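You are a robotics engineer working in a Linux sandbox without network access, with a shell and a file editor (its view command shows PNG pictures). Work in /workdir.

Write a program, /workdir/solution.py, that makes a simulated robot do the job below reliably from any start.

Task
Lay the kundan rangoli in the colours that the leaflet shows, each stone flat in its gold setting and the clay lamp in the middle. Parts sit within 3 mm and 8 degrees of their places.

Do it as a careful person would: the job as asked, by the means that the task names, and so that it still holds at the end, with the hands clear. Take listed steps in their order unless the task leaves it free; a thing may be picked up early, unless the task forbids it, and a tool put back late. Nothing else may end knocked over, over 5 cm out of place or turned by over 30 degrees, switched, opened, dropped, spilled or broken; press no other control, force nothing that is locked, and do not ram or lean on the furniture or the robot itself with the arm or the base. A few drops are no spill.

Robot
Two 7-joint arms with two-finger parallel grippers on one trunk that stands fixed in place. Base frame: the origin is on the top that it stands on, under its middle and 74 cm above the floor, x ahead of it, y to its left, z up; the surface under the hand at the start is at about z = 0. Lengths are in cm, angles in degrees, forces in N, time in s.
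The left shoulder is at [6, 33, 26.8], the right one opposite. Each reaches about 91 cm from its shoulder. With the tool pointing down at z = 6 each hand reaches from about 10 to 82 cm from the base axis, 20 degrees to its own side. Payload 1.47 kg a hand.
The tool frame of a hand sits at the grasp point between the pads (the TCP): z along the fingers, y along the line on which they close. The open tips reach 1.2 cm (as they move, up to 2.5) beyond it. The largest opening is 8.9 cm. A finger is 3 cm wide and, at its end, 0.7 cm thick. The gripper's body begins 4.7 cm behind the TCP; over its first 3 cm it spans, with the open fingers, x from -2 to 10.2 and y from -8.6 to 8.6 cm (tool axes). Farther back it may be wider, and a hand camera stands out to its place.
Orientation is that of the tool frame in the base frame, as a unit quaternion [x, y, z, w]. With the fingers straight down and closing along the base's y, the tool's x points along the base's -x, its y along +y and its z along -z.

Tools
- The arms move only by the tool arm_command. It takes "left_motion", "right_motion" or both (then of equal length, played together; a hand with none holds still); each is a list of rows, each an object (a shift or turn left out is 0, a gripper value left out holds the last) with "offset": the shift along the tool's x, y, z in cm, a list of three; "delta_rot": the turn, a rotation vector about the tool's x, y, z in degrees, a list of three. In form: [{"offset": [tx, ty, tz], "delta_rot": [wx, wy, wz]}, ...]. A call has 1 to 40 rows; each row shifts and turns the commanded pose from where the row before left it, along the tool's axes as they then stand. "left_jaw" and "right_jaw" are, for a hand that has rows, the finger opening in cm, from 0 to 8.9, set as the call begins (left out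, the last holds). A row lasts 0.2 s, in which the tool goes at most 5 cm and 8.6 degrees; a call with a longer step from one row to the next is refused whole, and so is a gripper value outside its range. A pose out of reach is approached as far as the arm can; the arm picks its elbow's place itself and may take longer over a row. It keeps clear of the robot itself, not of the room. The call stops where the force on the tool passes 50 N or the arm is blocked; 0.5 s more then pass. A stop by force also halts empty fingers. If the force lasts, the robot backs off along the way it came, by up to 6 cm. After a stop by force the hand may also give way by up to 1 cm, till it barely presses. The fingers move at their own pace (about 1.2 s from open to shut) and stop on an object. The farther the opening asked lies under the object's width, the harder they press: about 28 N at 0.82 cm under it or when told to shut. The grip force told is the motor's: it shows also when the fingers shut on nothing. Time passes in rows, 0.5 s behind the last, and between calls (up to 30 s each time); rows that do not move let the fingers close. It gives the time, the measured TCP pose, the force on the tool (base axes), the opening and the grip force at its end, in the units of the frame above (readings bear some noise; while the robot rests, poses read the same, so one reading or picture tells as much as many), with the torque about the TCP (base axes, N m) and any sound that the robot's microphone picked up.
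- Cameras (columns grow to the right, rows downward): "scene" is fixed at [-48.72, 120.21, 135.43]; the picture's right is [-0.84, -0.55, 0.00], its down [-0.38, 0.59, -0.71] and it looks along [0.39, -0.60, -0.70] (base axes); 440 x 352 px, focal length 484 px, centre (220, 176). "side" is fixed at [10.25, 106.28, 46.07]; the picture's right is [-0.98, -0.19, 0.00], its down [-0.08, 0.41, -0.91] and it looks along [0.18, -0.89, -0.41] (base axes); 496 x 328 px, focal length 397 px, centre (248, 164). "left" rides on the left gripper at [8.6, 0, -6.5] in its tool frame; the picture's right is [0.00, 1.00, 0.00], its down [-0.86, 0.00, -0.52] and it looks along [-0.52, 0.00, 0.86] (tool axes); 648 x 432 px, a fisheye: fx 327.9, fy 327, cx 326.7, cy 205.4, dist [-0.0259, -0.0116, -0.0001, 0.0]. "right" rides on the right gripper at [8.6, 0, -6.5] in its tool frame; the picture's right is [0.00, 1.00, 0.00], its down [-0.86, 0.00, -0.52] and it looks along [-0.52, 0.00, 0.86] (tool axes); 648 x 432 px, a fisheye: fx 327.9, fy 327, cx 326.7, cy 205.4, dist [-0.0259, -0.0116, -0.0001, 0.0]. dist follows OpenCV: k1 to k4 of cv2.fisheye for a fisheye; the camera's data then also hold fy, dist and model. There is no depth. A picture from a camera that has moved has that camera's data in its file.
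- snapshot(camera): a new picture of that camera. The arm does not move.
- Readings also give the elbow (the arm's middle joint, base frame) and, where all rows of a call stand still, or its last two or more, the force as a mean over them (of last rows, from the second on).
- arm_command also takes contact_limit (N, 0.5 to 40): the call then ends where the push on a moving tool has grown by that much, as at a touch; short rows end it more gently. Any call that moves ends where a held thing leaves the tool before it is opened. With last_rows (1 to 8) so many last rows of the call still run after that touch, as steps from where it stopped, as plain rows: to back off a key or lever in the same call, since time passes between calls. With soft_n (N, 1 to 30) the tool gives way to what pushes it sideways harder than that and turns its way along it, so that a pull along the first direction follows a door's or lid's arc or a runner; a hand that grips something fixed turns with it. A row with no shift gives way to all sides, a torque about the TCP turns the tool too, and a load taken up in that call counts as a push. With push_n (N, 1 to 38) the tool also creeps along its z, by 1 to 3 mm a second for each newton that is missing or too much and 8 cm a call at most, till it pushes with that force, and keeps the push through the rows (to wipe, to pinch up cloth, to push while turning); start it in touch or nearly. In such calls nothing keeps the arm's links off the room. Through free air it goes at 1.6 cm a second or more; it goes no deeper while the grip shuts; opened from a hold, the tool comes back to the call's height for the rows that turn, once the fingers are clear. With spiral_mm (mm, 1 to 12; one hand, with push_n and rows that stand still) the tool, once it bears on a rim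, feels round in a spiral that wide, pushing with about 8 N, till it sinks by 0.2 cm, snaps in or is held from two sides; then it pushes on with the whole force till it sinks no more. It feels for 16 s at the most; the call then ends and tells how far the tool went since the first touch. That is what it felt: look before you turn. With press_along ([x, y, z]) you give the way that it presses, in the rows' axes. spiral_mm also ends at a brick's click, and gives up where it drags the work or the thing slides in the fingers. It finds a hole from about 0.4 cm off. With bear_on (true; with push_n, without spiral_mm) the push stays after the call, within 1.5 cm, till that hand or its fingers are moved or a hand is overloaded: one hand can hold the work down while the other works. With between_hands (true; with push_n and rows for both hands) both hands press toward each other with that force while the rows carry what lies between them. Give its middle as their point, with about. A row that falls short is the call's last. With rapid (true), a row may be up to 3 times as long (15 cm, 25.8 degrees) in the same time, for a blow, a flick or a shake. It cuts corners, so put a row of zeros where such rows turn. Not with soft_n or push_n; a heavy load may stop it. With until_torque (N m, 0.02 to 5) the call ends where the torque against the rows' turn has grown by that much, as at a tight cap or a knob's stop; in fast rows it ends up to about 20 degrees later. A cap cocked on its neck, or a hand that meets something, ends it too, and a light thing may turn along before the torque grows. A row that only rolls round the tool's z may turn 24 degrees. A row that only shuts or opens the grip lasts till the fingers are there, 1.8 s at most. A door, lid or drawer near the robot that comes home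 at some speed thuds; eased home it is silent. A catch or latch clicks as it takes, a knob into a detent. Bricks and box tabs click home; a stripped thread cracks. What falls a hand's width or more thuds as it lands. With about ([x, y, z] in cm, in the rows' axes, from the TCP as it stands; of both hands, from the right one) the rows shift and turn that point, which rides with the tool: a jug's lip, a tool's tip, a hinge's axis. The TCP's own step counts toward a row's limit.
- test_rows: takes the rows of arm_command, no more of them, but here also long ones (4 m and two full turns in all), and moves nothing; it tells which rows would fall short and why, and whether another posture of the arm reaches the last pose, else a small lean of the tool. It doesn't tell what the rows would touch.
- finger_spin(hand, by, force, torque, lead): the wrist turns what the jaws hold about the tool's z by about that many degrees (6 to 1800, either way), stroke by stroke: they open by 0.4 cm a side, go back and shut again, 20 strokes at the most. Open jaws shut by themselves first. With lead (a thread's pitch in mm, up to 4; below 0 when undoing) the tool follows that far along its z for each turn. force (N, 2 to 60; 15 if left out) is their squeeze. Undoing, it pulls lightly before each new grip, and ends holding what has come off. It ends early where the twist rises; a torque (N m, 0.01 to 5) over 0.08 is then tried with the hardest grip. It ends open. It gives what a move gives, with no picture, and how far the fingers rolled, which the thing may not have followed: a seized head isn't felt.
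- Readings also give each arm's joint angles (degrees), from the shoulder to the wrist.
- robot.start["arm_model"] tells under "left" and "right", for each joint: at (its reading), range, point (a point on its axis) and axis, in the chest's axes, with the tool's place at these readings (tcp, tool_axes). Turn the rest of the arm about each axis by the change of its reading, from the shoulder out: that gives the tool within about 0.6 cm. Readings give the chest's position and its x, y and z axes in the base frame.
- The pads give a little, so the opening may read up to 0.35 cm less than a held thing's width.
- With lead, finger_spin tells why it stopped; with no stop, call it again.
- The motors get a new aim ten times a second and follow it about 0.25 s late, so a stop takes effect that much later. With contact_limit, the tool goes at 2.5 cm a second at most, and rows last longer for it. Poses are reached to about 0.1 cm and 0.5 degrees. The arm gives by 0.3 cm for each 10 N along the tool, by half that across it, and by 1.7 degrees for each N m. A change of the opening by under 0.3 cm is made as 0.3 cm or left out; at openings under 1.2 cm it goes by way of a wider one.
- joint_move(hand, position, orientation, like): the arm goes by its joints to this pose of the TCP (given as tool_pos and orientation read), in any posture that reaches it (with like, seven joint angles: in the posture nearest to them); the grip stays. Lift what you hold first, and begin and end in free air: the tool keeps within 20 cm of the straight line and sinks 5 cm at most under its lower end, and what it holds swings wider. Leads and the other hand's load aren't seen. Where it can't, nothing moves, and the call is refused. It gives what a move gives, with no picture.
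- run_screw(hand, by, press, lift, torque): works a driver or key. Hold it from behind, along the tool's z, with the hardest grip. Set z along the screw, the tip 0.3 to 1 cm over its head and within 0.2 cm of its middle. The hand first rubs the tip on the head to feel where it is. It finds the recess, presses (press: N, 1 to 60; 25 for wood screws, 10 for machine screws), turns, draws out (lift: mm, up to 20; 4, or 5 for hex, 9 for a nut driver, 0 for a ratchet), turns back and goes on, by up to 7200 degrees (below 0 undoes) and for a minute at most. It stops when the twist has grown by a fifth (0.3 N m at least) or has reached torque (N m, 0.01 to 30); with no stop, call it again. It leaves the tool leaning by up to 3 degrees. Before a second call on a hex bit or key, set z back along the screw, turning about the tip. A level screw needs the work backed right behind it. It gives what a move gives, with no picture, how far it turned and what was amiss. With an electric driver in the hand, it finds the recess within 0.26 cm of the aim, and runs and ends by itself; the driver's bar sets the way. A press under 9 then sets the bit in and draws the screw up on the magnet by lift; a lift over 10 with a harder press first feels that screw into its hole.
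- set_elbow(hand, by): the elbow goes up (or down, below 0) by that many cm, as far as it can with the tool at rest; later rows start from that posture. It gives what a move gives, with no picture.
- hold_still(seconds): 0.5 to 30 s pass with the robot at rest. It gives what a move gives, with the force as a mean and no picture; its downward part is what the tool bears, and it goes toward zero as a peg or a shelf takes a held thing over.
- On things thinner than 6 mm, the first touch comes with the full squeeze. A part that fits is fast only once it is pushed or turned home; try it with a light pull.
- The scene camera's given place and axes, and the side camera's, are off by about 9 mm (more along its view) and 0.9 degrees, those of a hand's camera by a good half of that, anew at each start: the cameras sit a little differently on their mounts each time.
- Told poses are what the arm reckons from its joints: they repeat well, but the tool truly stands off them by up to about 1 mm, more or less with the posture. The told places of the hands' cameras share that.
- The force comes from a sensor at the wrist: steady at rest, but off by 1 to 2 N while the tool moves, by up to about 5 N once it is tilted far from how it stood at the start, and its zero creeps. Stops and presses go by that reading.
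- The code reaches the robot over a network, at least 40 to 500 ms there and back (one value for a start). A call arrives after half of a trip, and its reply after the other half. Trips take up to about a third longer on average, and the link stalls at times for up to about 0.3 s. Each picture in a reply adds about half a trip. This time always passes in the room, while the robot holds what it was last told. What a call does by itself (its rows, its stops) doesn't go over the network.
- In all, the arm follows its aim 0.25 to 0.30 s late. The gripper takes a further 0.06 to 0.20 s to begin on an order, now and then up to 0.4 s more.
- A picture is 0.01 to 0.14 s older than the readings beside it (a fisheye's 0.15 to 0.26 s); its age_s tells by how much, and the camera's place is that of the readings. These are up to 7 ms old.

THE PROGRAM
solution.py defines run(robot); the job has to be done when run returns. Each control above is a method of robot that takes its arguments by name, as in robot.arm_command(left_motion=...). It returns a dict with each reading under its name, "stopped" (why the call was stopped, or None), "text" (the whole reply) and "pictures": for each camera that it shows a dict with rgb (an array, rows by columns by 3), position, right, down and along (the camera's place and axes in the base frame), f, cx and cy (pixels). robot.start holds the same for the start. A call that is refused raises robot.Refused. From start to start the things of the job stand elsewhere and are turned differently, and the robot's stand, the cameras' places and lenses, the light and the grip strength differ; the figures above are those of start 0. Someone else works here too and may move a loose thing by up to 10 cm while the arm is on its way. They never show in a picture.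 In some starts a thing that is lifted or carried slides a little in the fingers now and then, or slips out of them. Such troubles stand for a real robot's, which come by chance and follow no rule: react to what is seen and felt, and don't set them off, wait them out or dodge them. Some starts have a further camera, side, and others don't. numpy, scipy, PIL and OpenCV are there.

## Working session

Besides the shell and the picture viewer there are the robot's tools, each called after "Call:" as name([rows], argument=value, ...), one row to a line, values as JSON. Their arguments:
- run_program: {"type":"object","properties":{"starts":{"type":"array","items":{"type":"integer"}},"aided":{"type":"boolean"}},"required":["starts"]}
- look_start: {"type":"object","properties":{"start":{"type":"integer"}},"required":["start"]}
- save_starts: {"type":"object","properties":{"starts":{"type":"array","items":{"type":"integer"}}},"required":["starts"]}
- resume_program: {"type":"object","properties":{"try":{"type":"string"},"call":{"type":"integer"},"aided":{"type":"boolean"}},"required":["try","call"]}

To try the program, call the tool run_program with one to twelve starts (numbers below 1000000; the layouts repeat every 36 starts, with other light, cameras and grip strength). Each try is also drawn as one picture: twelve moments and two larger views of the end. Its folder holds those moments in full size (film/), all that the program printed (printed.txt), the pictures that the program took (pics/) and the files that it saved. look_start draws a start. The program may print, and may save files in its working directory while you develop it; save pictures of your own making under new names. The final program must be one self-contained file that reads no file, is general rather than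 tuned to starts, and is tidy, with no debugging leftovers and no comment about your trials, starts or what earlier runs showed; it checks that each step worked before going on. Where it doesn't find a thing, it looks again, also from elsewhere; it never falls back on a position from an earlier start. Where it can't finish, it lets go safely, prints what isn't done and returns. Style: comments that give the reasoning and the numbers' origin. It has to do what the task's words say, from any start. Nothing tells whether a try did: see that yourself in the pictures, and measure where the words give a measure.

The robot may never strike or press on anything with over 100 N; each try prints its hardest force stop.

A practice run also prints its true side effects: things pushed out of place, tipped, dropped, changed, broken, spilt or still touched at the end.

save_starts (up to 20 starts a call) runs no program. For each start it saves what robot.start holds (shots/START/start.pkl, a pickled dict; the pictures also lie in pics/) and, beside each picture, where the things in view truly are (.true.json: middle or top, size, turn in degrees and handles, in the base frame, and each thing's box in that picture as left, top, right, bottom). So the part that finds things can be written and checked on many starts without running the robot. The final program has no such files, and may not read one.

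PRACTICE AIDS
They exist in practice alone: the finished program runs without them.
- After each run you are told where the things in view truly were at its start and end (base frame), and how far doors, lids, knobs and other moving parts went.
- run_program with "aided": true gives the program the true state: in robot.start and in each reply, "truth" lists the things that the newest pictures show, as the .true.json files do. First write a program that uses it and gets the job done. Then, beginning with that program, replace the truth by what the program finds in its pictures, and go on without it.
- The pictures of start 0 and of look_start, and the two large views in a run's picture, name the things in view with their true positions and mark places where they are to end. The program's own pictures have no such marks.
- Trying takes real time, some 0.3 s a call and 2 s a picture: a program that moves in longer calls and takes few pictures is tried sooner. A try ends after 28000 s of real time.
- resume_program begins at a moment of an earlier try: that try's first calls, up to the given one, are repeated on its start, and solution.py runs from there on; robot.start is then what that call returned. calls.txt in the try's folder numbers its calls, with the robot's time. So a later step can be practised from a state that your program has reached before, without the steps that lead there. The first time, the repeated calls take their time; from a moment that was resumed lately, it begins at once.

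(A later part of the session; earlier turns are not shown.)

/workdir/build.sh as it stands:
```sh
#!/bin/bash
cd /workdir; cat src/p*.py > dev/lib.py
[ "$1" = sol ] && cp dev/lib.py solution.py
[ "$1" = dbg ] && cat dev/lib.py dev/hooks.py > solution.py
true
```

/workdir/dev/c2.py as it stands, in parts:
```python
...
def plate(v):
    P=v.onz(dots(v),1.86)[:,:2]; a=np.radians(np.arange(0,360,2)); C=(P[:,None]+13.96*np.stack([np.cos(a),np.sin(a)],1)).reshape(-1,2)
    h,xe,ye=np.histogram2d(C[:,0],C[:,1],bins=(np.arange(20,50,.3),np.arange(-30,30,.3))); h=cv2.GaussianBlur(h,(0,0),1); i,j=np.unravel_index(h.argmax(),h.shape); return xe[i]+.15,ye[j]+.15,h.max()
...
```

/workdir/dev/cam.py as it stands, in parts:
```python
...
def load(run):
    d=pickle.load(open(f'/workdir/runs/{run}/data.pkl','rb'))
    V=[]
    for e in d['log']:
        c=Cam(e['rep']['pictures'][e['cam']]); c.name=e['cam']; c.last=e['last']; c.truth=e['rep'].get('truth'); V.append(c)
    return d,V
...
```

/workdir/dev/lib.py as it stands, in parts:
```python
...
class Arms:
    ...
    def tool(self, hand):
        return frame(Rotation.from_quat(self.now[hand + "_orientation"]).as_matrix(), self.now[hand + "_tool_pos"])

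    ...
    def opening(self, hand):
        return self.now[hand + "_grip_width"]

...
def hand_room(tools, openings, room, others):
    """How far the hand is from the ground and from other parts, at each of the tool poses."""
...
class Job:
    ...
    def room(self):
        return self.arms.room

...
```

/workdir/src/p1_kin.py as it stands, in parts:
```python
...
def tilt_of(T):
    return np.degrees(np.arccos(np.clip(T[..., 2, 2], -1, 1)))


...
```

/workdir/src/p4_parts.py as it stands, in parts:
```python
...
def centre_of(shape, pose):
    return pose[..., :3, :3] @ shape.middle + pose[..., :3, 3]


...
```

```bash
cd /workdir && cat src/p7_grasp.py src/p8_job.py
```

```text
# ---------------------------------------------------------------------------------------------
# Grasps. The fingers always close on a pair of parallel walls, which squares the part up.
# ---------------------------------------------------------------------------------------------
class Part:
    def __init__(self, tint, place, seen_from):
        self.tint, self.shape = tint, SHAPE_OF[tint]
        self.place, self.seen_from = place, seen_from  # its middle, and from how far that was taken
        self.pose = None     # once it is measured closely
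        self.flat = False    # whether it lies level, right side up
        self.setting = None  # once it is laid
        self.sightings = 1
        self.setbacks = 0

    def lies_at(self, pose, flat):
        self.pose, self.flat, self.place, self.seen_from = pose, flat, centre_of(self.shape, pose), 0.0

    def distance(self, P):
        """At most the distance to points; an unmeasured part counts as a cylinder round its place."""
        if self.pose is None:
            return to_cylinder(P, self.place[:2], self.shape.radius + 0.3, self.place[2] + 1.7)
        planes = self.shape.planes @ inverse(self.pose)
        return (P @ planes[:, :3].T + planes[:, 3]).max(-1)


class Setting:
    def __init__(self, shape, radius, direction, tint):
        self.shape, self.tint, self.direction = shape, tint, direction
        self.on_plate = frame(turn("z", direction)) @ frame(p=[radius, 0, 0])

    def poses(self, plate):
        """The poses in which a part sits in it."""
        return plate @ self.on_plate @ frame(turn("z", np.arange(0, 360, max(self.shape.period, 20))))


def hand_room(tools, openings, room, others):
    """How far the hand is from the ground and from other parts, at each of the tool poses."""
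    ground, parts = np.full(len(tools), 9.0), np.full(len(tools), 9.0)
    for opening in openings:
        shape = np.vstack([np.pad(finger_points(opening), ((0, 0), (0, 1))), body_balls(opening)])
        P, r = carry(tools, shape[:, :3]), shape[:, 3]
        ground = np.minimum(ground, (room.to_ground(P) - 1.15 * r).min(-1))
        for part in others:
            near = np.linalg.norm(P - part.place, axis=-1) - r < part.shape.radius + 2.5
            distances = np.full(near.shape, 9.0)
            distances[near] = part.distance(P[near])
            parts = np.minimum(parts, (distances - r).min(-1))
    return ground, parts


def face_points(shape, flat):
    """A grid over the patch that the pair of walls with this normal has in common."""
    x, half, low, high = shape.face
    along = turn("z", flat)[:, 1]
    return np.array([[x, 0, z] + a * along for a in np.linspace(-half, half, 5) for z in np.linspace(low, high, 9)])


def covered(shape, flat, held):
    """The share of that patch under the pads, for poses of the part in the tool's frame."""
    P = carry(held, face_points(shape, flat))
    return np.mean((np.abs(P[..., 0]) < FINGER_WIDTH / 2) & (P[..., 2] < tip_reach(shape.width)), -1)


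def squared_up(shape, flat, held):
    """A part's pose in the tool's frame once the fingers have closed on these walls."""
    normal, middle = held[:3, :3] @ turn("z", flat)[:, 0], carry(held, face_points(shape, flat)).mean(0)
    spin = Rotation.align_vectors([[0, np.sign(normal[1]), 0]], [normal])[0].as_matrix()
    return frame(spin, middle * [1, 0, 1] - spin @ middle) @ held


SPARE = 0.55  # between each pad and the part on the way down
Grasp = namedtuple("Grasp", "tool above opening flat cost")


def grasps_of(part, room, others, straight):
    """Ways to take a part without touching anything else. With straight, only those from which it
    can go into a setting: nearly upright, and with the finger tips higher than the rims."""
    shape, rows = part.shape, []
    pitches = (0, -8, 8, -16, 16) if straight else np.arange(-56, 25, 8)
    depths = (0.25, 0.05, -0.2) if straight else (0.9, 0.55, 0.25, -0.1, -0.45)
    for flat in shape.flats:
        normal = part.pose[:3, :3] @ turn("z", flat)[:, 0]
        middle = carry(part.pose, face_points(shape, flat)).mean(0)
        slope = np.degrees(np.arcsin(normal[2]))
        # The fingers may close up to 24 degrees more level than the walls ask: the part gives way.
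        for roll in {round(np.sign(slope) * max(abs(slope) - give, 0)) for give in (0, 12, 24)}:
            if abs(roll) > 35:
                continue
            across = np.append(unit(normal[:2]) * np.cos(np.radians(roll)), np.sin(np.radians(roll)))
            down = unit(across * across[2] - UP)
            opening = 2 * np.abs((carry(part.pose, shape.corners) - middle) @ across).max() + 2 * SPARE
            for side, pitch, depth, offset in product((1, -1), pitches, depths, (0, -0.7, 0.7)):
                R = np.stack([np.cross(side * across, down), side * across, down], 1) @ turn("y", pitch)
                tool = frame(R, middle + R @ [offset, 0, depth - tip_reach(shape.width)])
                cost = abs(pitch) * (0.8 if straight else 0.15) + 0.2 * abs(roll) + 0.7 * abs(slope - roll) + 6 * abs(offset)
                rows.append(Grasp(tool, -down, round(opening, 1), flat, cost))
    found = []
    for opening, flat in {(row.opening, row.flat) for row in rows}:
        group = [row for row in rows if (row.opening, row.flat) == (opening, flat)]
        tools = np.array([row.tool for row in group])
        held = inverse(tools) @ part.pose
        share = covered(shape, flat, held)
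        good = share > 0.35
        if straight:
            good &= carry(inverse(held), finger_points(shape.width))[..., 2].min(-1) > RIM_HEIGHT + 0.1
        ground, parts = hand_room(tools[good], (opening, shape.width), room, others)
        for k, to_ground, to_parts in zip(np.flatnonzero(good), ground, parts):
            if to_ground > (0.05 if room.level_at(part.place) == PLATE_TOP else 0.25) and to_parts > 0.15:
                cost = 40 * (1 - share[k]) + 25 * max(0.8 - to_parts, 0) + 25 * max(0.5 - to_ground, 0)
                found.append(group[k]._replace(cost=group[k].cost + cost))
    return sorted(found, key=lambda grasp: grasp.cost)


def righting(shape, held):
    """The tool's pitch at which to put a held part down so that it ends more upright, and a cost.

    Let go within 55 degrees of upright, a stone falls onto its underside. A stone on its crown
    cannot be turned that far at once, so it is laid on its side first."""
    pitches = np.arange(-56, 25, 4)
    tools = pointing_down(np.zeros(3), 0, pitches)
    tilts = tilt_of(tools @ held)
    # The part has to touch down before the fingers do.
    lead = (carry(tools, finger_points(shape.width))[..., 2].min(-1)
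            - carry(tools @ held, shape.corners)[..., 2].min(-1))
    costs = np.where(tilts < 36, tilts + np.maximum(tilts - 20, 0), 80 + 2 * np.abs(tilts - 90))
    costs += 0.25 * np.abs(pitches) + 100 * np.maximum(0.3 - lead, 0) + 1000 * (tilts > 108)
    return pitches[costs.argmin()], costs.min()


def from_above(space, tools, directions=UP):
    """Chains (n, 2, 4, 4) that come down on the tool poses from over all parts."""
    directions = np.broadcast_to(directions, (len(tools), 3))
    lack = np.maximum(0.8 - space.headroom(tools), 0)
    return np.stack([shifted(tools, directions * (lack / directions[:, 2])[:, None]), tools], 1)


def load_of(shape, held):
    corners = shape.corners[::len(shape.corners) // 60 + 1]
    return np.pad(carry(held, corners), ((0, 0), (0, 1)), constant_values=0.1)


def held_pose(view, tint, held, slid=False):
    """A held part's pose in the tool's frame, and the fit's score. Between the pads it can only
    shift along x and z and swing about y. One view hardly tells x from z, so z is trusted to be
    as at the grip unless the part has slid."""
    shape = SHAPE_OF[tint]
    spread = np.array([0.5, 0.12, 0.3, 1.0, 12, 1.0] if slid else [0.15, 0.12, 0.03, 1.0, 1.0, 1.0])

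    def prior(T):
        now = inverse(view.tool) @ T
        spin = Rotation.from_matrix(now[:3, :3] @ held[:3, :3].T).as_rotvec(degrees=True)
        return np.append(centre_of(shape, now) - centre_of(shape, held), spin) / spread
    starts = product((0, -0.5, 0.5, -1.0, 1.0), (0, -14, 14)) if slid else [(0, 0)]
    fits = [fit_outline([view], tint, view.tool @ moved(shape, held, [x, 0, 0, 0, swing, 0]), prior,
                        (10, 6, 4, 2.5, 2.5) if slid else (5, 3, 2.5)) for x, swing in starts]
    pose, score = max(fits, key=lambda fit: fit[1])
    return inverse(view.tool) @ pose, score


# ---------------------------------------------------------------------------------------------
# The job.
# ---------------------------------------------------------------------------------------------
HOVER = RIM_HEIGHT + 0.5  # a part's height over its setting while it is lined up


class Job:
    def __init__(self, robot):
        self.arms = Arms(robot)
        self.parts, self.settings = [], []
        self.hand = "left"  # the one that worked last
        self.held = None    # (part, its pose in the tool's frame) while the hand holds one

    @property
    def room(self):
        return self.arms.room

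    # ----- Getting to know the place -----

    def prepare(self):
        arms, views = self.arms, []
        # Back and up, with the camera turned down: away from the leaflet, wherever that stands.
        arms.line("left", pointing_down([28, arms.tool("left")[1, 3], 34], 0, 15))
        for hand in HANDS:
            self.hand = hand
            views += self.calibrate_hand(hand)
            measure_room(views, self.room)
            if hand == "left":
                self.read_colours()
            views += self.survey(hand)
        measure_room(views, self.room)

    def calibrate_hand(self, hand):
        arms = self.arms
        for side in (0, 0, 15, -15, 30, -30):
            middle = self.room.plate[:3, 3] + [0, side, 0]
            first = arms.look(hand) if not arms.parked else arms.look_at(hand, middle, eyes_round(middle, 8, 29, (150, 180, 210)), 15)
            plate = find_plate(first) if first else None
            if plate is None:
                arms.park("right" if hand == "left" else "left")
                continue
            if hand == "left":
                arms.room = Room(plate)
            middle = np.append(plate[:2, 3], PLATE_TOP)
            arms.lens[hand].grey = mat_colour(first, plate)
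            views = [View(first.picture, first.lens)]
            for out, up, directions in ((16, 17, (170, 190)), (8, 16, (90, 110)), (3, 15, range(0, 360, 30)),
                                        (8, 16, (250, 270)), (8, 21, (330, 0, 30))):
                views.append(arms.look_at(hand, middle, eyes_round(middle, out, up, directions), 15))
            views = [view for view in views if view]
            plate = calibrate(views, plate) if len(views) > 3 else None
            if plate is not None:
                self.room.plate = plate
                return views
        raise Setback(f"the {hand} camera does not find the plate")

    def read_colours(self):
        for out, up in ((19, 17), (14, 20), (24, 20)):
            target = on_leaflet(self.room.leaflet_foot, np.zeros(2)) - [0.5, 0, 0]
            view = self.arms.look_at(self.hand, target, eyes_round(target, out, up, (150, 165, 180)), 20)
            reading = view and read_leaflet(view, self.room.leaflet_foot)
            if reading:
                self.room.leaflet_foot, tints = reading
                self.settings = [Setting(shape, radius, direction, tints.get((shape, direction), "clay"))
                                 for shape, radius, directions in STEPS for direction in directions]
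                return
        raise Setback("the leaflet cannot be read")

    def survey(self, hand):
        """Views of one arm's half of the table: by the plate and by the arm's own column."""
        (x, y), side = self.room.plate[:2, 3], 1 if hand == "left" else -1
        spots = [(x + 6, y + side * 20), (x + 6, y + side * 46), (12, side * 52), (12, side * 14)]
        views = [self.look_down(hand, spot, 34) for spot in spots]
        return [view for view in views if view]

    def look_down(self, hand, spot, height):
        target = np.array([spot[0], max(spot[1], self.room.right_wall + 8), 0])
        view = self.arms.look_at(hand, target, np.vstack([eyes_round(target, out, height) for out in (5, 10)]), 15)
        if view:
            self.hand = hand
            self.note(view)
        return view

    def note(self, view):
        """Brings the list of parts up to date with what a view shows."""
        seen = sightings(view, self.room)
        if self.held:
            sight = unit(centre_of(self.held[0].shape, view.tool @ self.held[1]) - view.eye)
            seen = [entry for entry in seen if unit(entry[1] - view.eye) @ sight < np.cos(np.radians(14))]
        for tint, place, distance in seen:
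            known = [part for part in self.parts if part.tint == tint and np.linalg.norm(part.place - place) < 2.8]
            if not known:
                self.parts.append(Part(tint, place, distance))
                continue
            part = min(known, key=lambda part: np.linalg.norm(part.place - place))
            part.sightings += 1
            if distance < part.seen_from or (distance < 28 and np.linalg.norm(part.place - place) > 1.6 and not part.setting):
                part.place, part.seen_from, part.pose = place, distance, None
        self.parts = [part for part in self.parts if part.setting or not self.gone(part, view)]

    def gone(self, part, view):
        """Whether a view from close by shows bare ground where the part was."""
        pixels = view.project(part.place + np.pad(regular(9, 0.6), ((0, 0), (0, 1))))
        if np.linalg.norm(part.place - view.eye) > 30 or not view.holds(pixels, 20).all() or pixels[:, 1].max() > 230:
            return False  # from that row down, the fingers may hide it
        bare = hue_and_saturation(view.sample(pixels[None]))[1].max() < 0.24
        return bare and self.room.in_sight(view.eye, part.place)

    def loose(self, tint):
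        return [part for part in self.parts if part.tint == tint and not part.setting]

    def free_settings(self, tint):
        taken = [part.setting for part in self.parts]
        return [setting for setting in self.settings if setting.tint == tint and setting not in taken]

    def search(self, tint, around):
        """Looks the table over from nearer, outward from a point, till a part of the tint shows."""
        x, y = self.room.plate[:2, 3]
        spots = np.array([(a, b) for a in np.arange(x + 24, x - 42, -19) for b in np.arange(y - 58, y + 60, 22)])
        for spot in sorted(spots, key=lambda spot: np.linalg.norm(spot - around[:2])):
            if self.loose(tint):
                return
            for hand in self.hands_for(spot):
                if self.look_down(hand, spot, 27):
                    break

    def hands_for(self, place):
        """Both hands, first the one on whose side a place is; in the middle, the one at work."""
< truncated lines 289-291 >
... -----

    def examine(self, part):
        """Measures a part's pose, and its neighbours', from two or more close views."""
        views = []
        for hand in self.hands_for(part.place):
            for _ in range(4):
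                eyes = np.vstack([eyes_round(part.place, 10.5, 15.5), eyes_round(part.place, 12, 21)])
                for view in views:
                    eyes = eyes[unit(eyes - part.place) @ unit(view.eye - part.place) < np.cos(np.radians(42))]
                view = self.arms.look_at(hand, part.place, eyes[:12] if len(eyes) > 17 else eyes)
                view = view or self.arms.look_at(hand, part.place, eyes)
                if view is None:
                    break
                self.hand = hand
                views.append(view)
                self.note(view)
                if part not in self.parts:
                    raise Setback(f"the {part.tint} {part.shape.name} is no longer where it was")
                if len(views) > 1 and self.measure(part, views[-3:]):
                    for other in self.parts:
                        if other.pose is None and np.linalg.norm(other.place - part.place) < 8:
                            self.measure(other, views[-3:])
                    return views[-3:]
        self.parts.remove(part)
        raise Setback(f"what was taken for a {part.tint} {part.shape.name} does not fit one")

    def measure(self, part, views):
        pose, flat, score = lying_pose(views, part.tint, part.place, self.room)
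        if score > 0.5:
            part.lies_at(pose, flat)
        return score > 0.5

    def others(self, part):
        return [other for other in self.parts if other is not part]

    def plan_grasp(self, part):
        """(hand, grasp, posture over it, whether the part can go straight into a setting)."""
        for straight in (True, False)[not part.flat:]:
            grasps = grasps_of(part, self.room, self.others(part), straight)
            if not straight:
                grasps = [grasp._replace(cost=grasp.cost + righting(part.shape, self.in_hand(part, grasp))[1])
                          for grasp in grasps]
                grasps = sorted((grasp for grasp in grasps if grasp.cost < 500), key=lambda grasp: grasp.cost)
            # One grasp for each turn of the tool is enough; the others differ by millimetres.
            grasps = list({grasp.tool[:3, :3].round(2).tobytes(): grasp for grasp in grasps[::-1]}.values())
            if straight:
                grasps = [grasp for grasp in grasps if len(self.placings(part, self.in_hand(part, grasp))[0])]
            plans = []
            for rank, hand in enumerate(self.hands_for(part.place)):
                if not plans or plans[0][0] > 90:
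                    plan = self.reach_grasp(hand, part, list(grasps), straight)
                    plans += [(plan[0] + 20 * rank, hand, *plan[1:], straight)] if plan else []
            if plans:
                return min(plans, key=lambda plan: plan[0])[1:]
        raise Setback(f"no free grasp on the {part.tint} {part.shape.name}")

    def reach_grasp(self, hand, part, grasps, straight):
        while grasps:
            space = self.arms.space(hand, max(grasp.opening for grasp in grasps))
            chains = from_above(space, np.array([grasp.tool for grasp in grasps]), np.array([grasp.above for grasp in grasps]))
            costs = np.array([grasp.cost for grasp in grasps]) + self.arms.rng.random(len(grasps)) * 15 * part.setbacks
            best = self.arms.posture_for(hand, chains, costs, space)
            if best is None:
                return None
            grasp = grasps.pop(best[1])
            if not straight or self.plan_placing(hand, part, self.in_hand(part, grasp), best[2]):
                return best[0], grasp, best[2]
        return None

    @staticmethod
    def in_hand(part, grasp):
        return squared_up(part.shape, grasp.flat, inverse(grasp.tool) @ part.pose)

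    def placings(self, part, held):
        """Tool poses that put the held part into a free setting with room for the fingers: the
        poses, their costs, and for each the setting and the part's pose on the plate."""
        options = [(setting, pose) for setting in self.free_settings(part.tint) for pose in setting.poses(np.eye(4))]
        tools = self.room.plate @ np.array([pose for _, pose in options]) @ inverse(held)
        ground, parts = hand_room(tools, [part.shape.width + 0.7], self.room, self.others(part))
        good = np.flatnonzero((ground > -0.05) & (parts > 0.3))
        return tools[good], 20 * np.maximum(1.2 - parts[good], 0), [options[k] for k in good]

    def plan_placing(self, hand, part, held, start=None):
        tools, costs, options = self.placings(part, held)
        space = self.arms.space(hand, part.shape.width, load_of(part.shape, held))
        best = self.arms.posture_for(hand, from_above(space, tools), costs, space, start)
        return best and (best[2], *options[best[1]])

    def refit(self, part, views):
        """Refines a lying part's pose with one more view; it must still be where it was."""
        pose, _ = fit_outline(views, part.tint, part.pose, resting(self.room, part.shape, part.flat), (5, 3, 2.5))
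        check, score = fit_outline(views[-1:], part.tint, pose, resting(self.room, part.shape, part.flat), (4, 2.5))
        if score < 0.4 or np.linalg.norm(centre_of(part.shape, check) - part.place) > 0.4:
            part.pose = None
            raise Setback(f"the {part.tint} {part.shape.name} is not where it was measured")
        part.lies_at(pose, part.flat)

    def take(self, part, views, hand, grasp, posture):
        arms, shape = self.arms, part.shape
        on_part = inverse(part.pose) @ grasp.tool
        views = views if hand == self.hand else []
        self.hand = hand
        arms.travel(hand, posture)
        views.append(arms.look(hand))
        try:
            self.refit(part, views)
        finally:
            self.note(views[-1])
        goal = part.pose @ on_part
        if hand_room(goal[None], [grasp.opening], self.room, self.others(part))[1] < 0:
            raise Setback("something has come to lie in the fingers' way")
        if arms.space(hand, grasp.opening).of_arm(follow(hand, arms.joints(hand), goal)[0]) < -1.0:
            raise Setback("the arm's posture leaves no room to go down")
        # Sideways first, so that the fingers come down in line with the part.
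        start = views[-1].tool
        over = shifted(goal, grasp.above * ((start[:3, 3] - goal[:3, 3]) @ grasp.above - 0.5))
        stopped = arms.command(hand, rows_between(start, over, 0.3) + rows_between(over, goal, 0.45),
                               grasp.opening, contact_limit=6)
        views.append(arms.look(hand))
        if stopped or np.linalg.norm(views[-1].tool[:3, 3] - goal[:3, 3]) > 0.3:
            part.pose = None
            raise Setback(f"the fingers did not get down to the {part.tint} {shape.name}")
        self.refit(part, views)
        held = squared_up(shape, grasp.flat, inverse(views[-1].tool) @ part.pose)
        self.parts.remove(part)
        self.hold(part, held)
        # 0.9 cm under the part's width gives the full squeeze, and shows if it is lost.
        arms.rise(hand, shape.width - 0.9)
        self.check_hold()

    def hold(self, part, held):
        self.held = part and (part, held)
        self.arms.load[self.hand] = part and load_of(part.shape, held)

    def check_hold(self):
        """The pads give by up to 0.35 cm; empty, they close by 0.9 cm."""
        part = self.held[0]
        if self.arms.opening(self.hand) < part.shape.width - 0.65:
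            self.hold(None, None)
            raise Setback(f"the {part.tint} {part.shape.name} is not in the fingers")

    def let_go(self, pose, flat):
        """Opens a little, rises, and lists the part as lying at the pose."""
        part = self.held[0]
        self.hold(None, None)
        part.lies_at(pose, flat)
        self.parts.append(part)
        self.arms.rise(self.hand, self.arms.opening(self.hand) + 1.0)

    def look_at_held(self):
        """A view, after which the held part's pose in the hand is up to date."""
        self.check_hold()
        part, held = self.held
        view = self.arms.look(self.hand)
        pose, score = held_pose(view, part.tint, held)
        if score < 0.55:
            slid, better = held_pose(view, part.tint, held, slid=True)
            if better > score + 0.12:
                pose, score = slid, better
        if score < 0.3:
            raise Setback(f"the {part.tint} {part.shape.name} does not sit in the fingers as it should")
        self.hold(part, pose)
        return view

    def put_aside(self):
        """Puts the held part down on a free spot of the mat, as upright as the wrist allows."""
        arms, hand, (part, held) = self.arms, self.hand, self.held
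        x0, x1, y0, y1 = self.room.mat
        pitch, _ = righting(part.shape, held)
        for _ in range(4):
            self.check_hold()
            spots = np.array([(x, y, MAT_TOP) for x in np.arange(x0 + 4.5, x1 - 4.4, 2.2) for y in np.arange(y0 + 4.5, y1 - 4.4, 2.0)])
            free = np.min([np.linalg.norm(spots - self.room.plate[:3, 3], axis=1) - PLATE_RADIUS,
                           *[other.distance(spots + UP) for other in self.parts]], 0)
            costs = 12 * np.maximum(6 - free, 0) + 0.3 * np.linalg.norm(spots - arms.tool(hand)[:3, 3], axis=1) + 0.2 * np.abs(spots[:, 1])
            costs[free < part.shape.radius + 0.7] = np.inf
            order = np.argsort(costs)[:min(40, np.isfinite(costs).sum())]
            turns = pointing_down(np.zeros(3), np.arange(0, 360, 30), pitch)
            corners = carry(turns @ held, part.shape.corners)
            foot = np.concatenate([corners[..., :2].mean(1), corners[..., 2:].min(1)], 1)
            tools = frame(turns[:, :3, :3], spots[order, None] - foot).reshape(-1, 4, 4)
            costs = np.repeat(costs[order], len(turns))
            good = hand_room(tools, [part.shape.width + 1.0], self.room, self.parts)[1] > 0.8
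            space = arms.space(hand)
            best = arms.posture_for(hand, from_above(space, tools[good]), costs[good], space)
            if best is None:
                pitch /= 2
                continue
            goal = tools[good][best[1]]
            arms.travel(hand, best[2])
            self.check_hold()
            self.note(arms.look(hand))
            body = carry(goal @ held, part.shape.corners)
            if all(other.distance(body).min() > 0.4 for other in self.parts):
                break
        else:
            raise Setback("no free spot on the mat")
        # The part may have slid by a centimetre, so the last two are felt.
        near = shifted(goal, 2 * UP)
        arms.command(hand, rows_between(arms.tool(hand), near, 0.5) + rows_between(near, shifted(goal, -0.5 * UP), 0.16),
                     contact_limit=3)
        self.let_go(arms.tool(hand) @ held, False)
        part.pose, part.seen_from = None, 40.0

    def lay(self):
        """Carries the held part to a free setting, lines it up there and lowers it in."""
        arms, hand, part = self.arms, self.hand, self.held[0]
        self.look_at_held()
        plan = self.plan_placing(hand, part, self.held[1])
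        if not plan:
            raise Setback("no setting can be reached with this grasp")
        posture, setting, on_plate = plan
        arms.travel(hand, posture)
        for _ in range(7):
            view = self.look_at_held()
            plate = plate_in_view(view, self.room.plate)
            if plate is None:
                raise Setback("the plate's dots are not where they were")
            goal = plate @ on_plate @ inverse(self.held[1])
            hover = shifted(goal, HOVER * UP)
            body = carry(self.held[1], part.shape.corners)
            miss = carry(view.tool, body) - carry(hover, body)
            if np.abs(miss[:, :2]).max() < 0.12 and np.abs(miss[:, 2]).max() < 0.3:
                break
            if hand_room(goal[None], [], self.room, [])[0] < -0.2:
                raise Setback("the part has slid too far for the fingers to clear the rim")
            if arms.line(hand, hover, view.tool, stride=0.5, contact_limit=4):
                raise Setback("something is in the way over the setting")
        else:
            raise Setback("the part does not come to stand over its setting")
        arms.command(hand, rows_between(view.tool, hover, 0.3) + rows_between(hover, shifted(goal, -0.3 * UP), 0.1), contact_limit=3)
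        view = self.look_at_held()
        height = (view.tool @ self.held[1])[2, 3] - plate[2, 3]
        if height > RIM_HEIGHT / 2:
            raise Setback(f"the {part.tint} {part.shape.name} stands on the rim")
        self.let_go(plate @ on_plate, True)
        part.setting = setting
        self.check_laid(part, [arms.look(hand)])

    def check_laid(self, part, views):
        pass

    def handle(self, part):
        views = self.examine(part)
        hand, grasp, posture, straight = self.plan_grasp(part)
        self.take(part, views, hand, grasp, posture)
        if straight:
            self.lay()
        else:
            self.put_aside()

    def recover(self):
        """After a setback: whatever is still held goes onto the mat, and the hand comes up."""
        if self.held:
            self.put_aside()
        self.arms.rise(self.hand)

    # ----- The steps -----

    def do_step(self, shape):
        tints = [tint for tint in SHAPE_OF if SHAPE_OF[tint] is shape]
        for _ in range(10 + 4 * sum(setting.shape is shape for setting in self.settings)):
            wanted = [tint for tint in tints if self.free_settings(tint)]
            if not wanted:
                return
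            here = self.arms.tool(self.hand)[:3, 3]
            parts = [part for tint in wanted for part in self.loose(tint)]
            part = min(parts, default=None, key=lambda part: 60 * part.setbacks + 30 * (part.sightings < 2)
                       + 40 * (self.hands_for(part.place)[0] != self.hand) + np.linalg.norm(part.place - here))
            try:
                if part:
                    self.handle(part)
                else:
                    self.search(wanted[0], here)
                    if not self.loose(wanted[0]):
                        tints.remove(wanted[0])
            except Setback as setback:
                print("Trying again:", setback)
                if part:
                    part.setbacks += 1
                try:
                    self.recover()
                except Setback as setback:
                    print("Trying again:", setback)


def run(robot):
    job = Job(robot)
    try:
        job.prepare()
        for shape, _, _ in STEPS:
            job.do_step(shape)
        for hand in (job.hand, other_than(job.hand)):
            job.arms.park(hand)
    except Setback as setback:
        print("Not done:", setback)
```

```bash
cd /workdir && sed -n 124,136p src/p8_job.py; cat dev/dv.py; ls; ls runs; cat tools_view.py; cat runs/005_start0/calls.txt | head -20
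```

```text
                return
            for hand in self.hands_for(spot):
                if self.look_down(hand, spot, 27):
                    break

    def hands_for(self, place):
        """Both hands, first the one on whose side a place is; in the middle, the one at work."""
        return sorted(HANDS, key=lambda hand: place[1] * (-1 if hand == "left" else 1) - 12 * (hand == self.hand))

    # ----- One part -----

    def examine(self, part):
        """Measures a part's pose, and its neighbours', from two or more close views."""
from lib import *
import pickle,sys
np.set_printoptions(suppress=True,precision=2,linewidth=170)
def grid(ims,cols):
    H=max(i.shape[0] for i in ims);W=max(i.shape[1] for i in ims); M=np.zeros(((len(ims)+cols-1)//cols*H,cols*W,3),np.uint8)
    for k,i in enumerate(ims): M[k//cols*H:k//cols*H+i.shape[0],k%cols*W:k%cols*W+i.shape[1]]=i
    return M
def save(name,rgb): cv2.imwrite('/workdir/tmp/'+name,rgb[...,::-1])
def show(v,tint,pose,out=260,edges=True,text=''):
    sh=SHAPE_OF[tint]; c=v.project(centre_of(sh,pose)); h=(sh.radius+.8)*328/np.linalg.norm(centre_of(sh,pose)-v.eye); k=out/(2*h)
    g=np.linspace(-h,h,out); uv=np.stack(np.meshgrid(g,g),-1)+c
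    im=cv2.remap(v.picture['rgb'],uv.astype(np.float32),None,cv2.INTER_CUBIC); im=(255*(im/255.)**.75).astype(np.uint8)
    p,px,n=outline_of(v,sh,pose)
    if len(p):
        o,cl=edge_offsets(v,tint,px,n,2.5)
        for a,b,w in zip(px,px+n*o[:,None],cl):
            cv2.circle(im,tuple(((a-c+h)*k*16).astype(int)),12,(0,255,255),-1,cv2.LINE_AA,4)
            if edges and w>.2: cv2.circle(im,tuple(((b-c+h)*k*16).astype(int)),8,(255,0,255),-1,cv2.LINE_AA,4)
    cv2.putText(im,text,(3,14),0,.45,(255,255,255))
    return im
def old():
    d=pickle.load(open('/workdir/runs/005_start0/data.pkl','rb')); p=np.load('/workdir/tmp/p_005_start0.npy'); L={h:Lens() for h in HANDS}
    L['left'].fix=p[6:16]; L['right'].fix=p[16:26]; L['left'].grey=np.array([1.2,.99,.81]); L['right'].grey=np.array([1.2,.99,.81]); V=[]
    for e in d['log']:
        if e['cam'] in L: v=View(e['rep']['pictures'][e['cam']],L[e['cam']]); v.tag=e['tag']; v.hand=e['cam']; V.append(v)
    return V,L
def pp(sh,T): return '%s tilt %.1f yaw %.1f'%(centre_of(sh,T),tilt_of(T),np.degrees(np.arctan2(T[1,0],T[0,0])))
build.sh
dev
pics
runs
shots
solution.py
src
start0
tmp
tools_view.py
003_start7
004_start0
005_start0
import sys, cv2, numpy as np
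# usage: out scale cols files...
out=sys.argv[1]; sc=float(sys.argv[2]); cols=int(sys.argv[3])
ims=[cv2.imread(f) for f in sys.argv[4:]]
ims=[cv2.resize(i,None,fx=sc,fy=sc,interpolation=cv2.INTER_CUBIC if sc>1 else cv2.INTER_AREA) for i in ims]
H=max(i.shape[0] for i in ims);W=max(i.shape[1] for i in ims)
rows=(len(ims)+cols-1)//cols
M=np.zeros((rows*H,cols*W,3),np.uint8)
for k,i in enumerate(ims):
    M[k//cols*H:k//cols*H+i.shape[0],k%cols*W:k%cols*W+i.shape[1]]=i
cv2.imwrite(out,M)
1 6.9 s joint_move
2 8.7 s joint_move
3 9.2 s snapshot
4 10.8 s hold_still
5 11.2 s snapshot
6 14.0 s joint_move
7 14.4 s snapshot
8 16.1 s hold_still
9 16.6 s snapshot
10 22.3 s joint_move
11 22.7 s snapshot
12 24.4 s hold_still
13 24.9 s snapshot
14 29.1 s joint_move
15 30.6 s hold_still
16 31.0 s snapshot
17 34.9 s joint_move
18 36.3 s hold_still
19 36.8 s snapshot
20 39.4 s joint_move
```

View /workdir/start0/pics/000_scene.png

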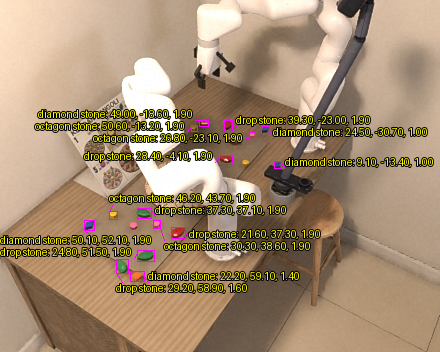

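```bash
cd /workdir && cat > dev/hooks.py <<'EOF'


# ================= development hooks (never in the final file) =================
import pickle as _pk, traceback as _tb, functools as _ft
np.set_printoptions(suppress=True, precision=2, linewidth=200)
_S = dict(n=0, clock=0.0, truth=None, t0=time.time(), job=None, log=[])
def _p(*a): print('[%4d %6.1f %5.0f]' % (_S['n'], _S['clock'], time.time() - _S['t0']), *a, flush=True)
def _pp(sh, T): return '%s tilt %.1f yaw %.1f' % (centre_of(sh, T), tilt_of(T), np.degrees(np.arctan2(T[1, 0], T[0, 0])))
class _R:
    def __init__(s, r): s.r = r; s.start = r.start; s.Refused = r.Refused
    def __getattr__(s, k):
        f = getattr(s.r, k)
        def g(**kw):
            _S['n'] += 1
            rep = f(**kw)
            _S['clock'] = rep.get('clock', _S['clock'])
            if rep.get('truth'): _S['truth'] = rep['truth']
            txt = rep.get('text', '')
            if k in ('arm_command', 'joint_move'):
                h = kw.get('hand') or ('left' if 'left_motion' in kw else 'right')
                extra = [l for l in txt.splitlines() if any(w in l.lower() for w in ('leant', 'sound', 'thud', 'heard', 'left the', 'fell short', 'short'))]
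                dev = ''
                if k == 'joint_move':
                    d = np.abs(np.array(rep[h + '_joint angles']) - kw['like']).max()
                    dev = 'OFF %.0f' % d if d > 8 else ''
                if rep['stopped'] or extra or dev or kw.get('contact_limit') or (h + '_jaw') in kw:
                    _p('   ', k, h, 'at', np.array(rep[h + '_tool_pos']), 'w', rep[h + '_grip_width'], 'F', rep[h + '_wrist_force'], 'STOP:' + str(rep['stopped']) if rep['stopped'] else '', extra or '', dev)
            return rep
        return g
def _truth(place):
    t = _S['truth']
    if not t: return ''
    try:
        e = min(t, key=lambda e: np.linalg.norm(np.array(e.get('middle', [99] * 3)) - place))
        d = place - np.array(e['middle'])
        return 'TRUE d=%s %s' % (d, {k: v for k, v in e.items() if k not in ('box', 'size', 'middle', 'name')}) if np.linalg.norm(d) < 2 else ''
    except Exception as x: return 'TRUTH? %r' % (t[:1],)
def _wrap(owner, name, before=None, after=None):
    f = getattr(owner, name) if owner else globals()[name]
    @_ft.wraps(f)
    def g(*a, **k):
        if before: before(*a, **k)
        c = time.process_time(); r = f(*a, **k)
        if after: after(r, time.process_time() - c, *a, **k)
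        return r
    setattr(owner, name, g) if owner else globals().__setitem__(name, g)
def _look(r, dt, s, hand):
    r.n = _S['n']; r.hand = hand
    _S['log'].append(('view', r.n, hand, r.tool, s.lens[hand].fix.copy(), s.lens[hand].grey.copy(), s.opening(hand)))
_wrap(Arms, 'look', after=_look)
_wrap(Job, 'calibrate_hand', after=lambda r, dt, s, h: _p('calibrated', h, s.arms.lens[h].fix, s.arms.lens[h].grey, 'plate', s.room.plate[:3, 3], 'yaw %.2f' % np.degrees(np.arctan2(s.room.plate[1, 0], s.room.plate[0, 0]))))
_wrap(Job, 'prepare', after=lambda r, dt, s: (_p('room', np.array(s.room.mat), s.room.right_wall, s.room.front_wall, s.room.leaflet_foot, ''.join(x.tint[0] for x in s.settings)), [_p('  part', x.tint, x.place, x.sightings, '%.0f' % x.seen_from) for x in s.parts]))
_wrap(Job, 'handle', before=lambda s, p: _p('== handle', p.tint, p.shape.name, p.place, 'setbacks', p.setbacks))
_wrap(None, 'lying_pose', after=lambda r, dt, vs, tint, near, room: _p('  lying', tint, [getattr(v, 'n', None) for v in vs], None if r[0] is None else _pp(SHAPE_OF[tint], r[0]), r[1], 'score %.2f' % r[2], 'cpu %.1f' % dt, '' if r[0] is None else _truth(centre_of(SHAPE_OF[tint], r[0]))))
_wrap(Job, 'plan_grasp', after=lambda r, dt, s, p: _p('  grasp', r[0], 'straight' if r[3] else 'ASIDE', 'tool', r[1].tool[:3, 3], 'tilt %.0f' % (180 - tilt_of(r[1].tool)), 'open', r[1].opening, 'cost %.0f' % r[1].cost, 'q', r[2].round(), 'cpu %.1f' % dt))
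_wrap(Job, 'refit', after=lambda r, dt, s, p, vs: _p('  refit', vs[-1].n, _pp(p.shape, p.pose), _truth(p.place)))
def _held(r, dt, v, tint, held, slid=False):
    sh = SHAPE_OF[tint]
    _S['log'].append(('held', v.n, tint, held, r[0], r[1], slid))
    _p('  held', v.n, 'SLID' if slid else '', 'c', centre_of(sh, r[0]), 'd', centre_of(sh, r[0]) - centre_of(sh, held), 'rot', Rotation.from_matrix(r[0][:3, :3] @ held[:3, :3].T).as_rotvec(degrees=True), 'score %.2f' % r[1], 'world', _pp(sh, v.tool @ r[0]), _truth(centre_of(sh, v.tool @ r[0])))
_wrap(None, 'held_pose', after=_held)
_wrap(None, 'plate_in_view', after=lambda r, dt, v, plate, *a, **k: _p('  plate', v.n, None if r is None else (r[:3, 3] - plate[:3, 3], Rotation.from_matrix(r[:3, :3] @ plate[:3, :3].T).as_rotvec(degrees=True))))
_wrap(Job, 'put_aside', before=lambda s: _p('  put aside'))
_wrap(Job, 'search', before=lambda s, t, a: _p('  search', t))
_wrap(Setback, '__init__', before=lambda s, *a: _p('  !! SETBACK', *a))
_init = Job.__init__
def _ji(s, robot): _init(s, robot); _S['job'] = s
Job.__init__ = _ji
_run = run
def run(robot):
    try: _run(_R(robot))
    except BaseException: _tb.print_exc(file=__import__('sys').stdout)
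    j = _S['job']
    _p('END', 'laid', sum(bool(p.setting) for p in j.parts), 'loose', [(p.tint, p.place) for p in j.parts if not p.setting])
    _pk.dump(dict(log=_S['log'], plate=j.room.plate, room=vars(j.room)), open('log.pkl', 'wb'))
EOF
python3 - <<'EOF'
import json,glob
print(json.load(open(glob.glob('/workdir/shots/0/pics/*scene.true.json')[0]))[:3] if glob.glob('/workdir/shots/0/pics/*scene.true.json') else glob.glob('/workdir/shots/0/*/*'))
EOF
```

```text
Traceback (most recent call last):
  File "<stdin>", line 2, in <module>
KeyError: slice(None, 3, None)
```

```bash
cd /workdir && head -c 900 shots/0/pics/000_scene.true.json; echo; python3 - <<'EOF'
import pickle
d=pickle.load(open('/workdir/shots/0/start.pkl','rb')); print(d.keys()); print(d.get('truth'))
EOF
```

```text
{"time_s": 0.0, "things": [{"name": "drop stone", "centre": [28.4, -4.1, 1.9], "size": [5.5, 3.3, 2.0], "yaw": 23.0, "tilt": 0, "foot_top_z": [0.9, 2.9], "box": [219, 155, 232, 163]}, {"name": "drop stone", "centre": [24.8, 51.5, 1.9], "size": [5.5, 3.3, 2.0], "yaw": 56.0, "tilt": 0, "foot_top_z": [0.9, 2.9], "box": [137, 250, 154, 261]}, {"name": "drop stone", "centre": [39.3, -23.0, 1.9], "size": [5.5, 3.3, 2.0], "yaw": 114.0, "tilt": 0, "foot_top_z": [0.9, 2.9], "box": [224, 120, 232, 131]}, {"name": "drop stone", "centre": [29.2, 58.9, 1.6], "size": [5.5, 3.3, 2.0], "yaw": -22.0, "tilt": 21, "foot_top_z": [-0.2, 3.4], "box": [116, 259, 128, 273]}, {"name": "drop stone", "centre": [21.6, 37.3, 1.9], "size": [5.5, 3.3, 2.0], "yaw": -111.0, "tilt": 0, "foot_top_z": [0.9, 2.9], "box": [171, 227, 185, 238]}, {"name": "drop stone", "centre": [37.3, 37.1, 1.9], "size": [5.5, 3.3, 2.0], "yaw
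dict_keys(['stopped', 'text', 'clock', 'left_tool_pos', 'left_orientation', 'left_wrist_force', 'left_torque', 'left_grip_width', 'left_grasp_force', 'left_joint angles', 'left_elbow', 'right_tool_pos', 'right_orientation', 'right_wrist_force', 'right_torque', 'right_grip_width', 'right_grasp_force', 'right_joint angles', 'right_elbow', 'chest position', 'chest axes', 'pictures', 'arm_model'])
None
```

```bash
cd /workdir && python3 - <<'EOF'
s=open('dev/hooks.py').read()
a=s.index('def _truth'); b=s.index('def _wrap')
s=s[:a]+'''def _truth(place):
    t = _S['truth']
    if not t: return ''
    try:
        t = t['things'] if isinstance(t, dict) else t
        e = min(t, key=lambda e: np.linalg.norm(np.array(e.get('centre', [99] * 3)) - place))
        d = place - np.array(e['centre'])
        return 'TRUE d=%s yaw %s tilt %s' % (d, e.get('yaw'), e.get('tilt')) if np.linalg.norm(d) < 2 else ''
    except Exception as x: return 'TRUTH? %s' % (repr(t)[:300],)
'''+s[b:]
open('dev/hooks.py','w').write(s)
s=open('src/p8_job.py').read()
s=s.replace("hand_room(goal[None], [], self.room, [])[0] < -0.2","hand_room(goal[None], [part.shape.width], self.room, [])[0] < -0.2")
open('src/p8_job.py','w').write(s)
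EOF
./build.sh dbg && python3 -c "import solution"
```

```text
(no output)
```

Call:
run_program(starts=[0], aided=true)

```text
start 0: the program ran to its end; ended at 601 s after 389 calls; force stops 0; side effects: rangoli drop4 is still touched; picture: runs/006_start0/film.png
truly, at the start (base frame, cm): drop stone middle [28.4, -4.1, 1.9], turned 23.0 degrees; drop stone middle [24.8, 51.5, 1.9], turned 56.0 degrees; drop stone middle [39.3, -23.0, 1.9], turned 114.0 degrees; drop stone middle [29.2, 58.9, 1.6], turned -22.0 degrees; drop stone middle [21.6, 37.3, 1.9], turned -111.0 degrees; drop stone middle [37.3, 37.1, 1.9], turned -171.0 degrees; diamond stone middle [24.5, -30.7, 1.0], turned 73.0 degrees; diamond stone middle [15.1, 8.3, 1.0], turned 11.0 degrees; diamond stone middle [9.1, -13.4, 1.0], turned -102.0 degrees; diamond stone middle [22.2, 59.1, 1.4], turned -154.0 degrees; diamond stone middle [50.1, 52.1, 1.9], turned -91.0 degrees; diamond stone middle [49.0, -18.6, 1.9], turned -1.0 degrees; octagon stone middle [50.6, -13.2, 1.9], turned 147.0 degrees; octagon stone middle [26.8, -23.1, 1.9], turned 26.0 degrees; octagon stone middle [46.2, 43.7, 1.9], turned -38.0 degrees; octagon stone middle [30.3, 38.6, 1.9], turned -98.0 degrees
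truly, at the end (base frame, cm): drop stone middle [34.9, -2.6, 1.9], turned 60.0 degrees; drop stone middle [24.8, 51.5, 1.9], turned 56.0 degrees; drop stone middle [46.0, -0.7, 1.9], turned 60.0 degrees; drop stone middle [29.2, 58.9, 1.6], turned -22.0 degrees; drop stone middle [21.6, 37.3, 8.3], turned -111.0 degrees; drop stone middle [25.7, -0.5, 1.9], turned -90.0 degrees; diamond stone middle [24.5, -30.7, 1.0], turned 73.0 degrees; diamond stone middle [15.1, 8.3, 1.0], turned 11.0 degrees; diamond stone middle [9.1, -13.4, 1.0], turned -102.0 degrees; diamond stone middle [22.2, 59.1, 1.4], turned -153.0 degrees; diamond stone middle [50.1, 52.1, 1.9], turned -91.0 degrees; diamond stone middle [49.0, -18.6, 1.9], turned -1.0 degrees; octagon stone middle [50.6, -13.2, 1.9], turned 147.0 degrees; octagon stone middle [26.8, -23.1, 1.9], turned 26.0 degrees; octagon stone middle [46.2, 43.7, 1.9], turned -38.0 degrees; octagon stone middle [30.3, 38.6, 1.9], turned -98.0 degrees
7]   !! SETBACK a move was refused: it found no way there; nothing moved
Trying again: a move was refused: it found no way there; nothing moved
[ 382  455.0   547] == handle yellow octagon [36.15 12.31  2.86] setbacks 4
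[ 383  455.0   548]   !! SETBACK a move was refused: it found no way there; nothing moved
Trying again: a move was refused: it found no way there; nothing moved
[ 383  455.0   548]   put aside
[ 384  455.0   549]   !! SETBACK a move was refused: it found no way there; nothing moved
Trying again: a move was refused: it found no way there; nothing moved
[ 384  455.0   549] == handle pink octagon [30.33 38.64  1.91] setbacks 5
[ 385  455.0   550]   !! SETBACK a move was refused: it found no way there; nothing moved
Trying again: a move was refused: it found no way there; nothing moved
[ 385  455.0   550]   put aside
[ 386  455.0   551]   !! SETBACK a move was refused: it found no way there; nothing moved
Trying again: a move was refused: it found no way there; nothing moved
[ 386  455.0   551] == handle pink octagon [36.76 43.7   1.9 ] setbacks 5
[ 387  455.0   552]   !! SETBACK a move was refused: it found no way there; nothing moved
Trying again: a move was refused: it found no way there; nothing moved
[ 387  455.0   552]   put aside
[ 388  455.0   554]   !! SETBACK a move was refused: it found no way there; nothing moved
Trying again: a move was refused: it found no way there; nothing moved
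[ 389  455.0   554]   !! SETBACK a move was refused: it found no way there; nothing moved
Not done: a move was refused: it found no way there; nothing moved
[ 389  455.0   554] END laid 1 loose [('green', array([25.4 , 51.92,  1.9 ])), ('green', array([28.79, 59.29,  1.  ])), ('orange', array([22.43, 59.05,  1.  ])), ('blue', array([50.15, 52.04,  1.9 ])), ('pink', array([30.33, 38.64,  1.91])), ('pink', array([36.76, 43.7 ,  1.9 ])), ('yellow', array([46.3 , 43.72,  1.9 ])), ('blue', array([ 18.94, 110.02,   1.  ])), ('orange', array([15.27,  8.23,  1.  ])), ('blue', array([  9.08, -13.25,   1.  ])), ('blue', array([ 24.52, -30.68,   1.  ])), ('pink', array([ 26.84, -22.93,   1.9 ])), ('yellow', array([20.09, -6.26,  1.9 ])), ('yellow', array([36.15, 12.31,  2.86])), ('orange', array([ 49.01, -18.68,   1.9 ])), ('yellow', array([ 50.42, -13.22,   1.9 ])), ('blue', array([36.6 , 31.19,  1.9 ])), ('orange', array([35.33, 17.91,  2.86])), ('red', array([34.68, -2.94,  1.9 ])), ('red', array([45.79, -0.83,  1.9 ])), ('green', array([25.83, -1.89,  2.05]))]
```

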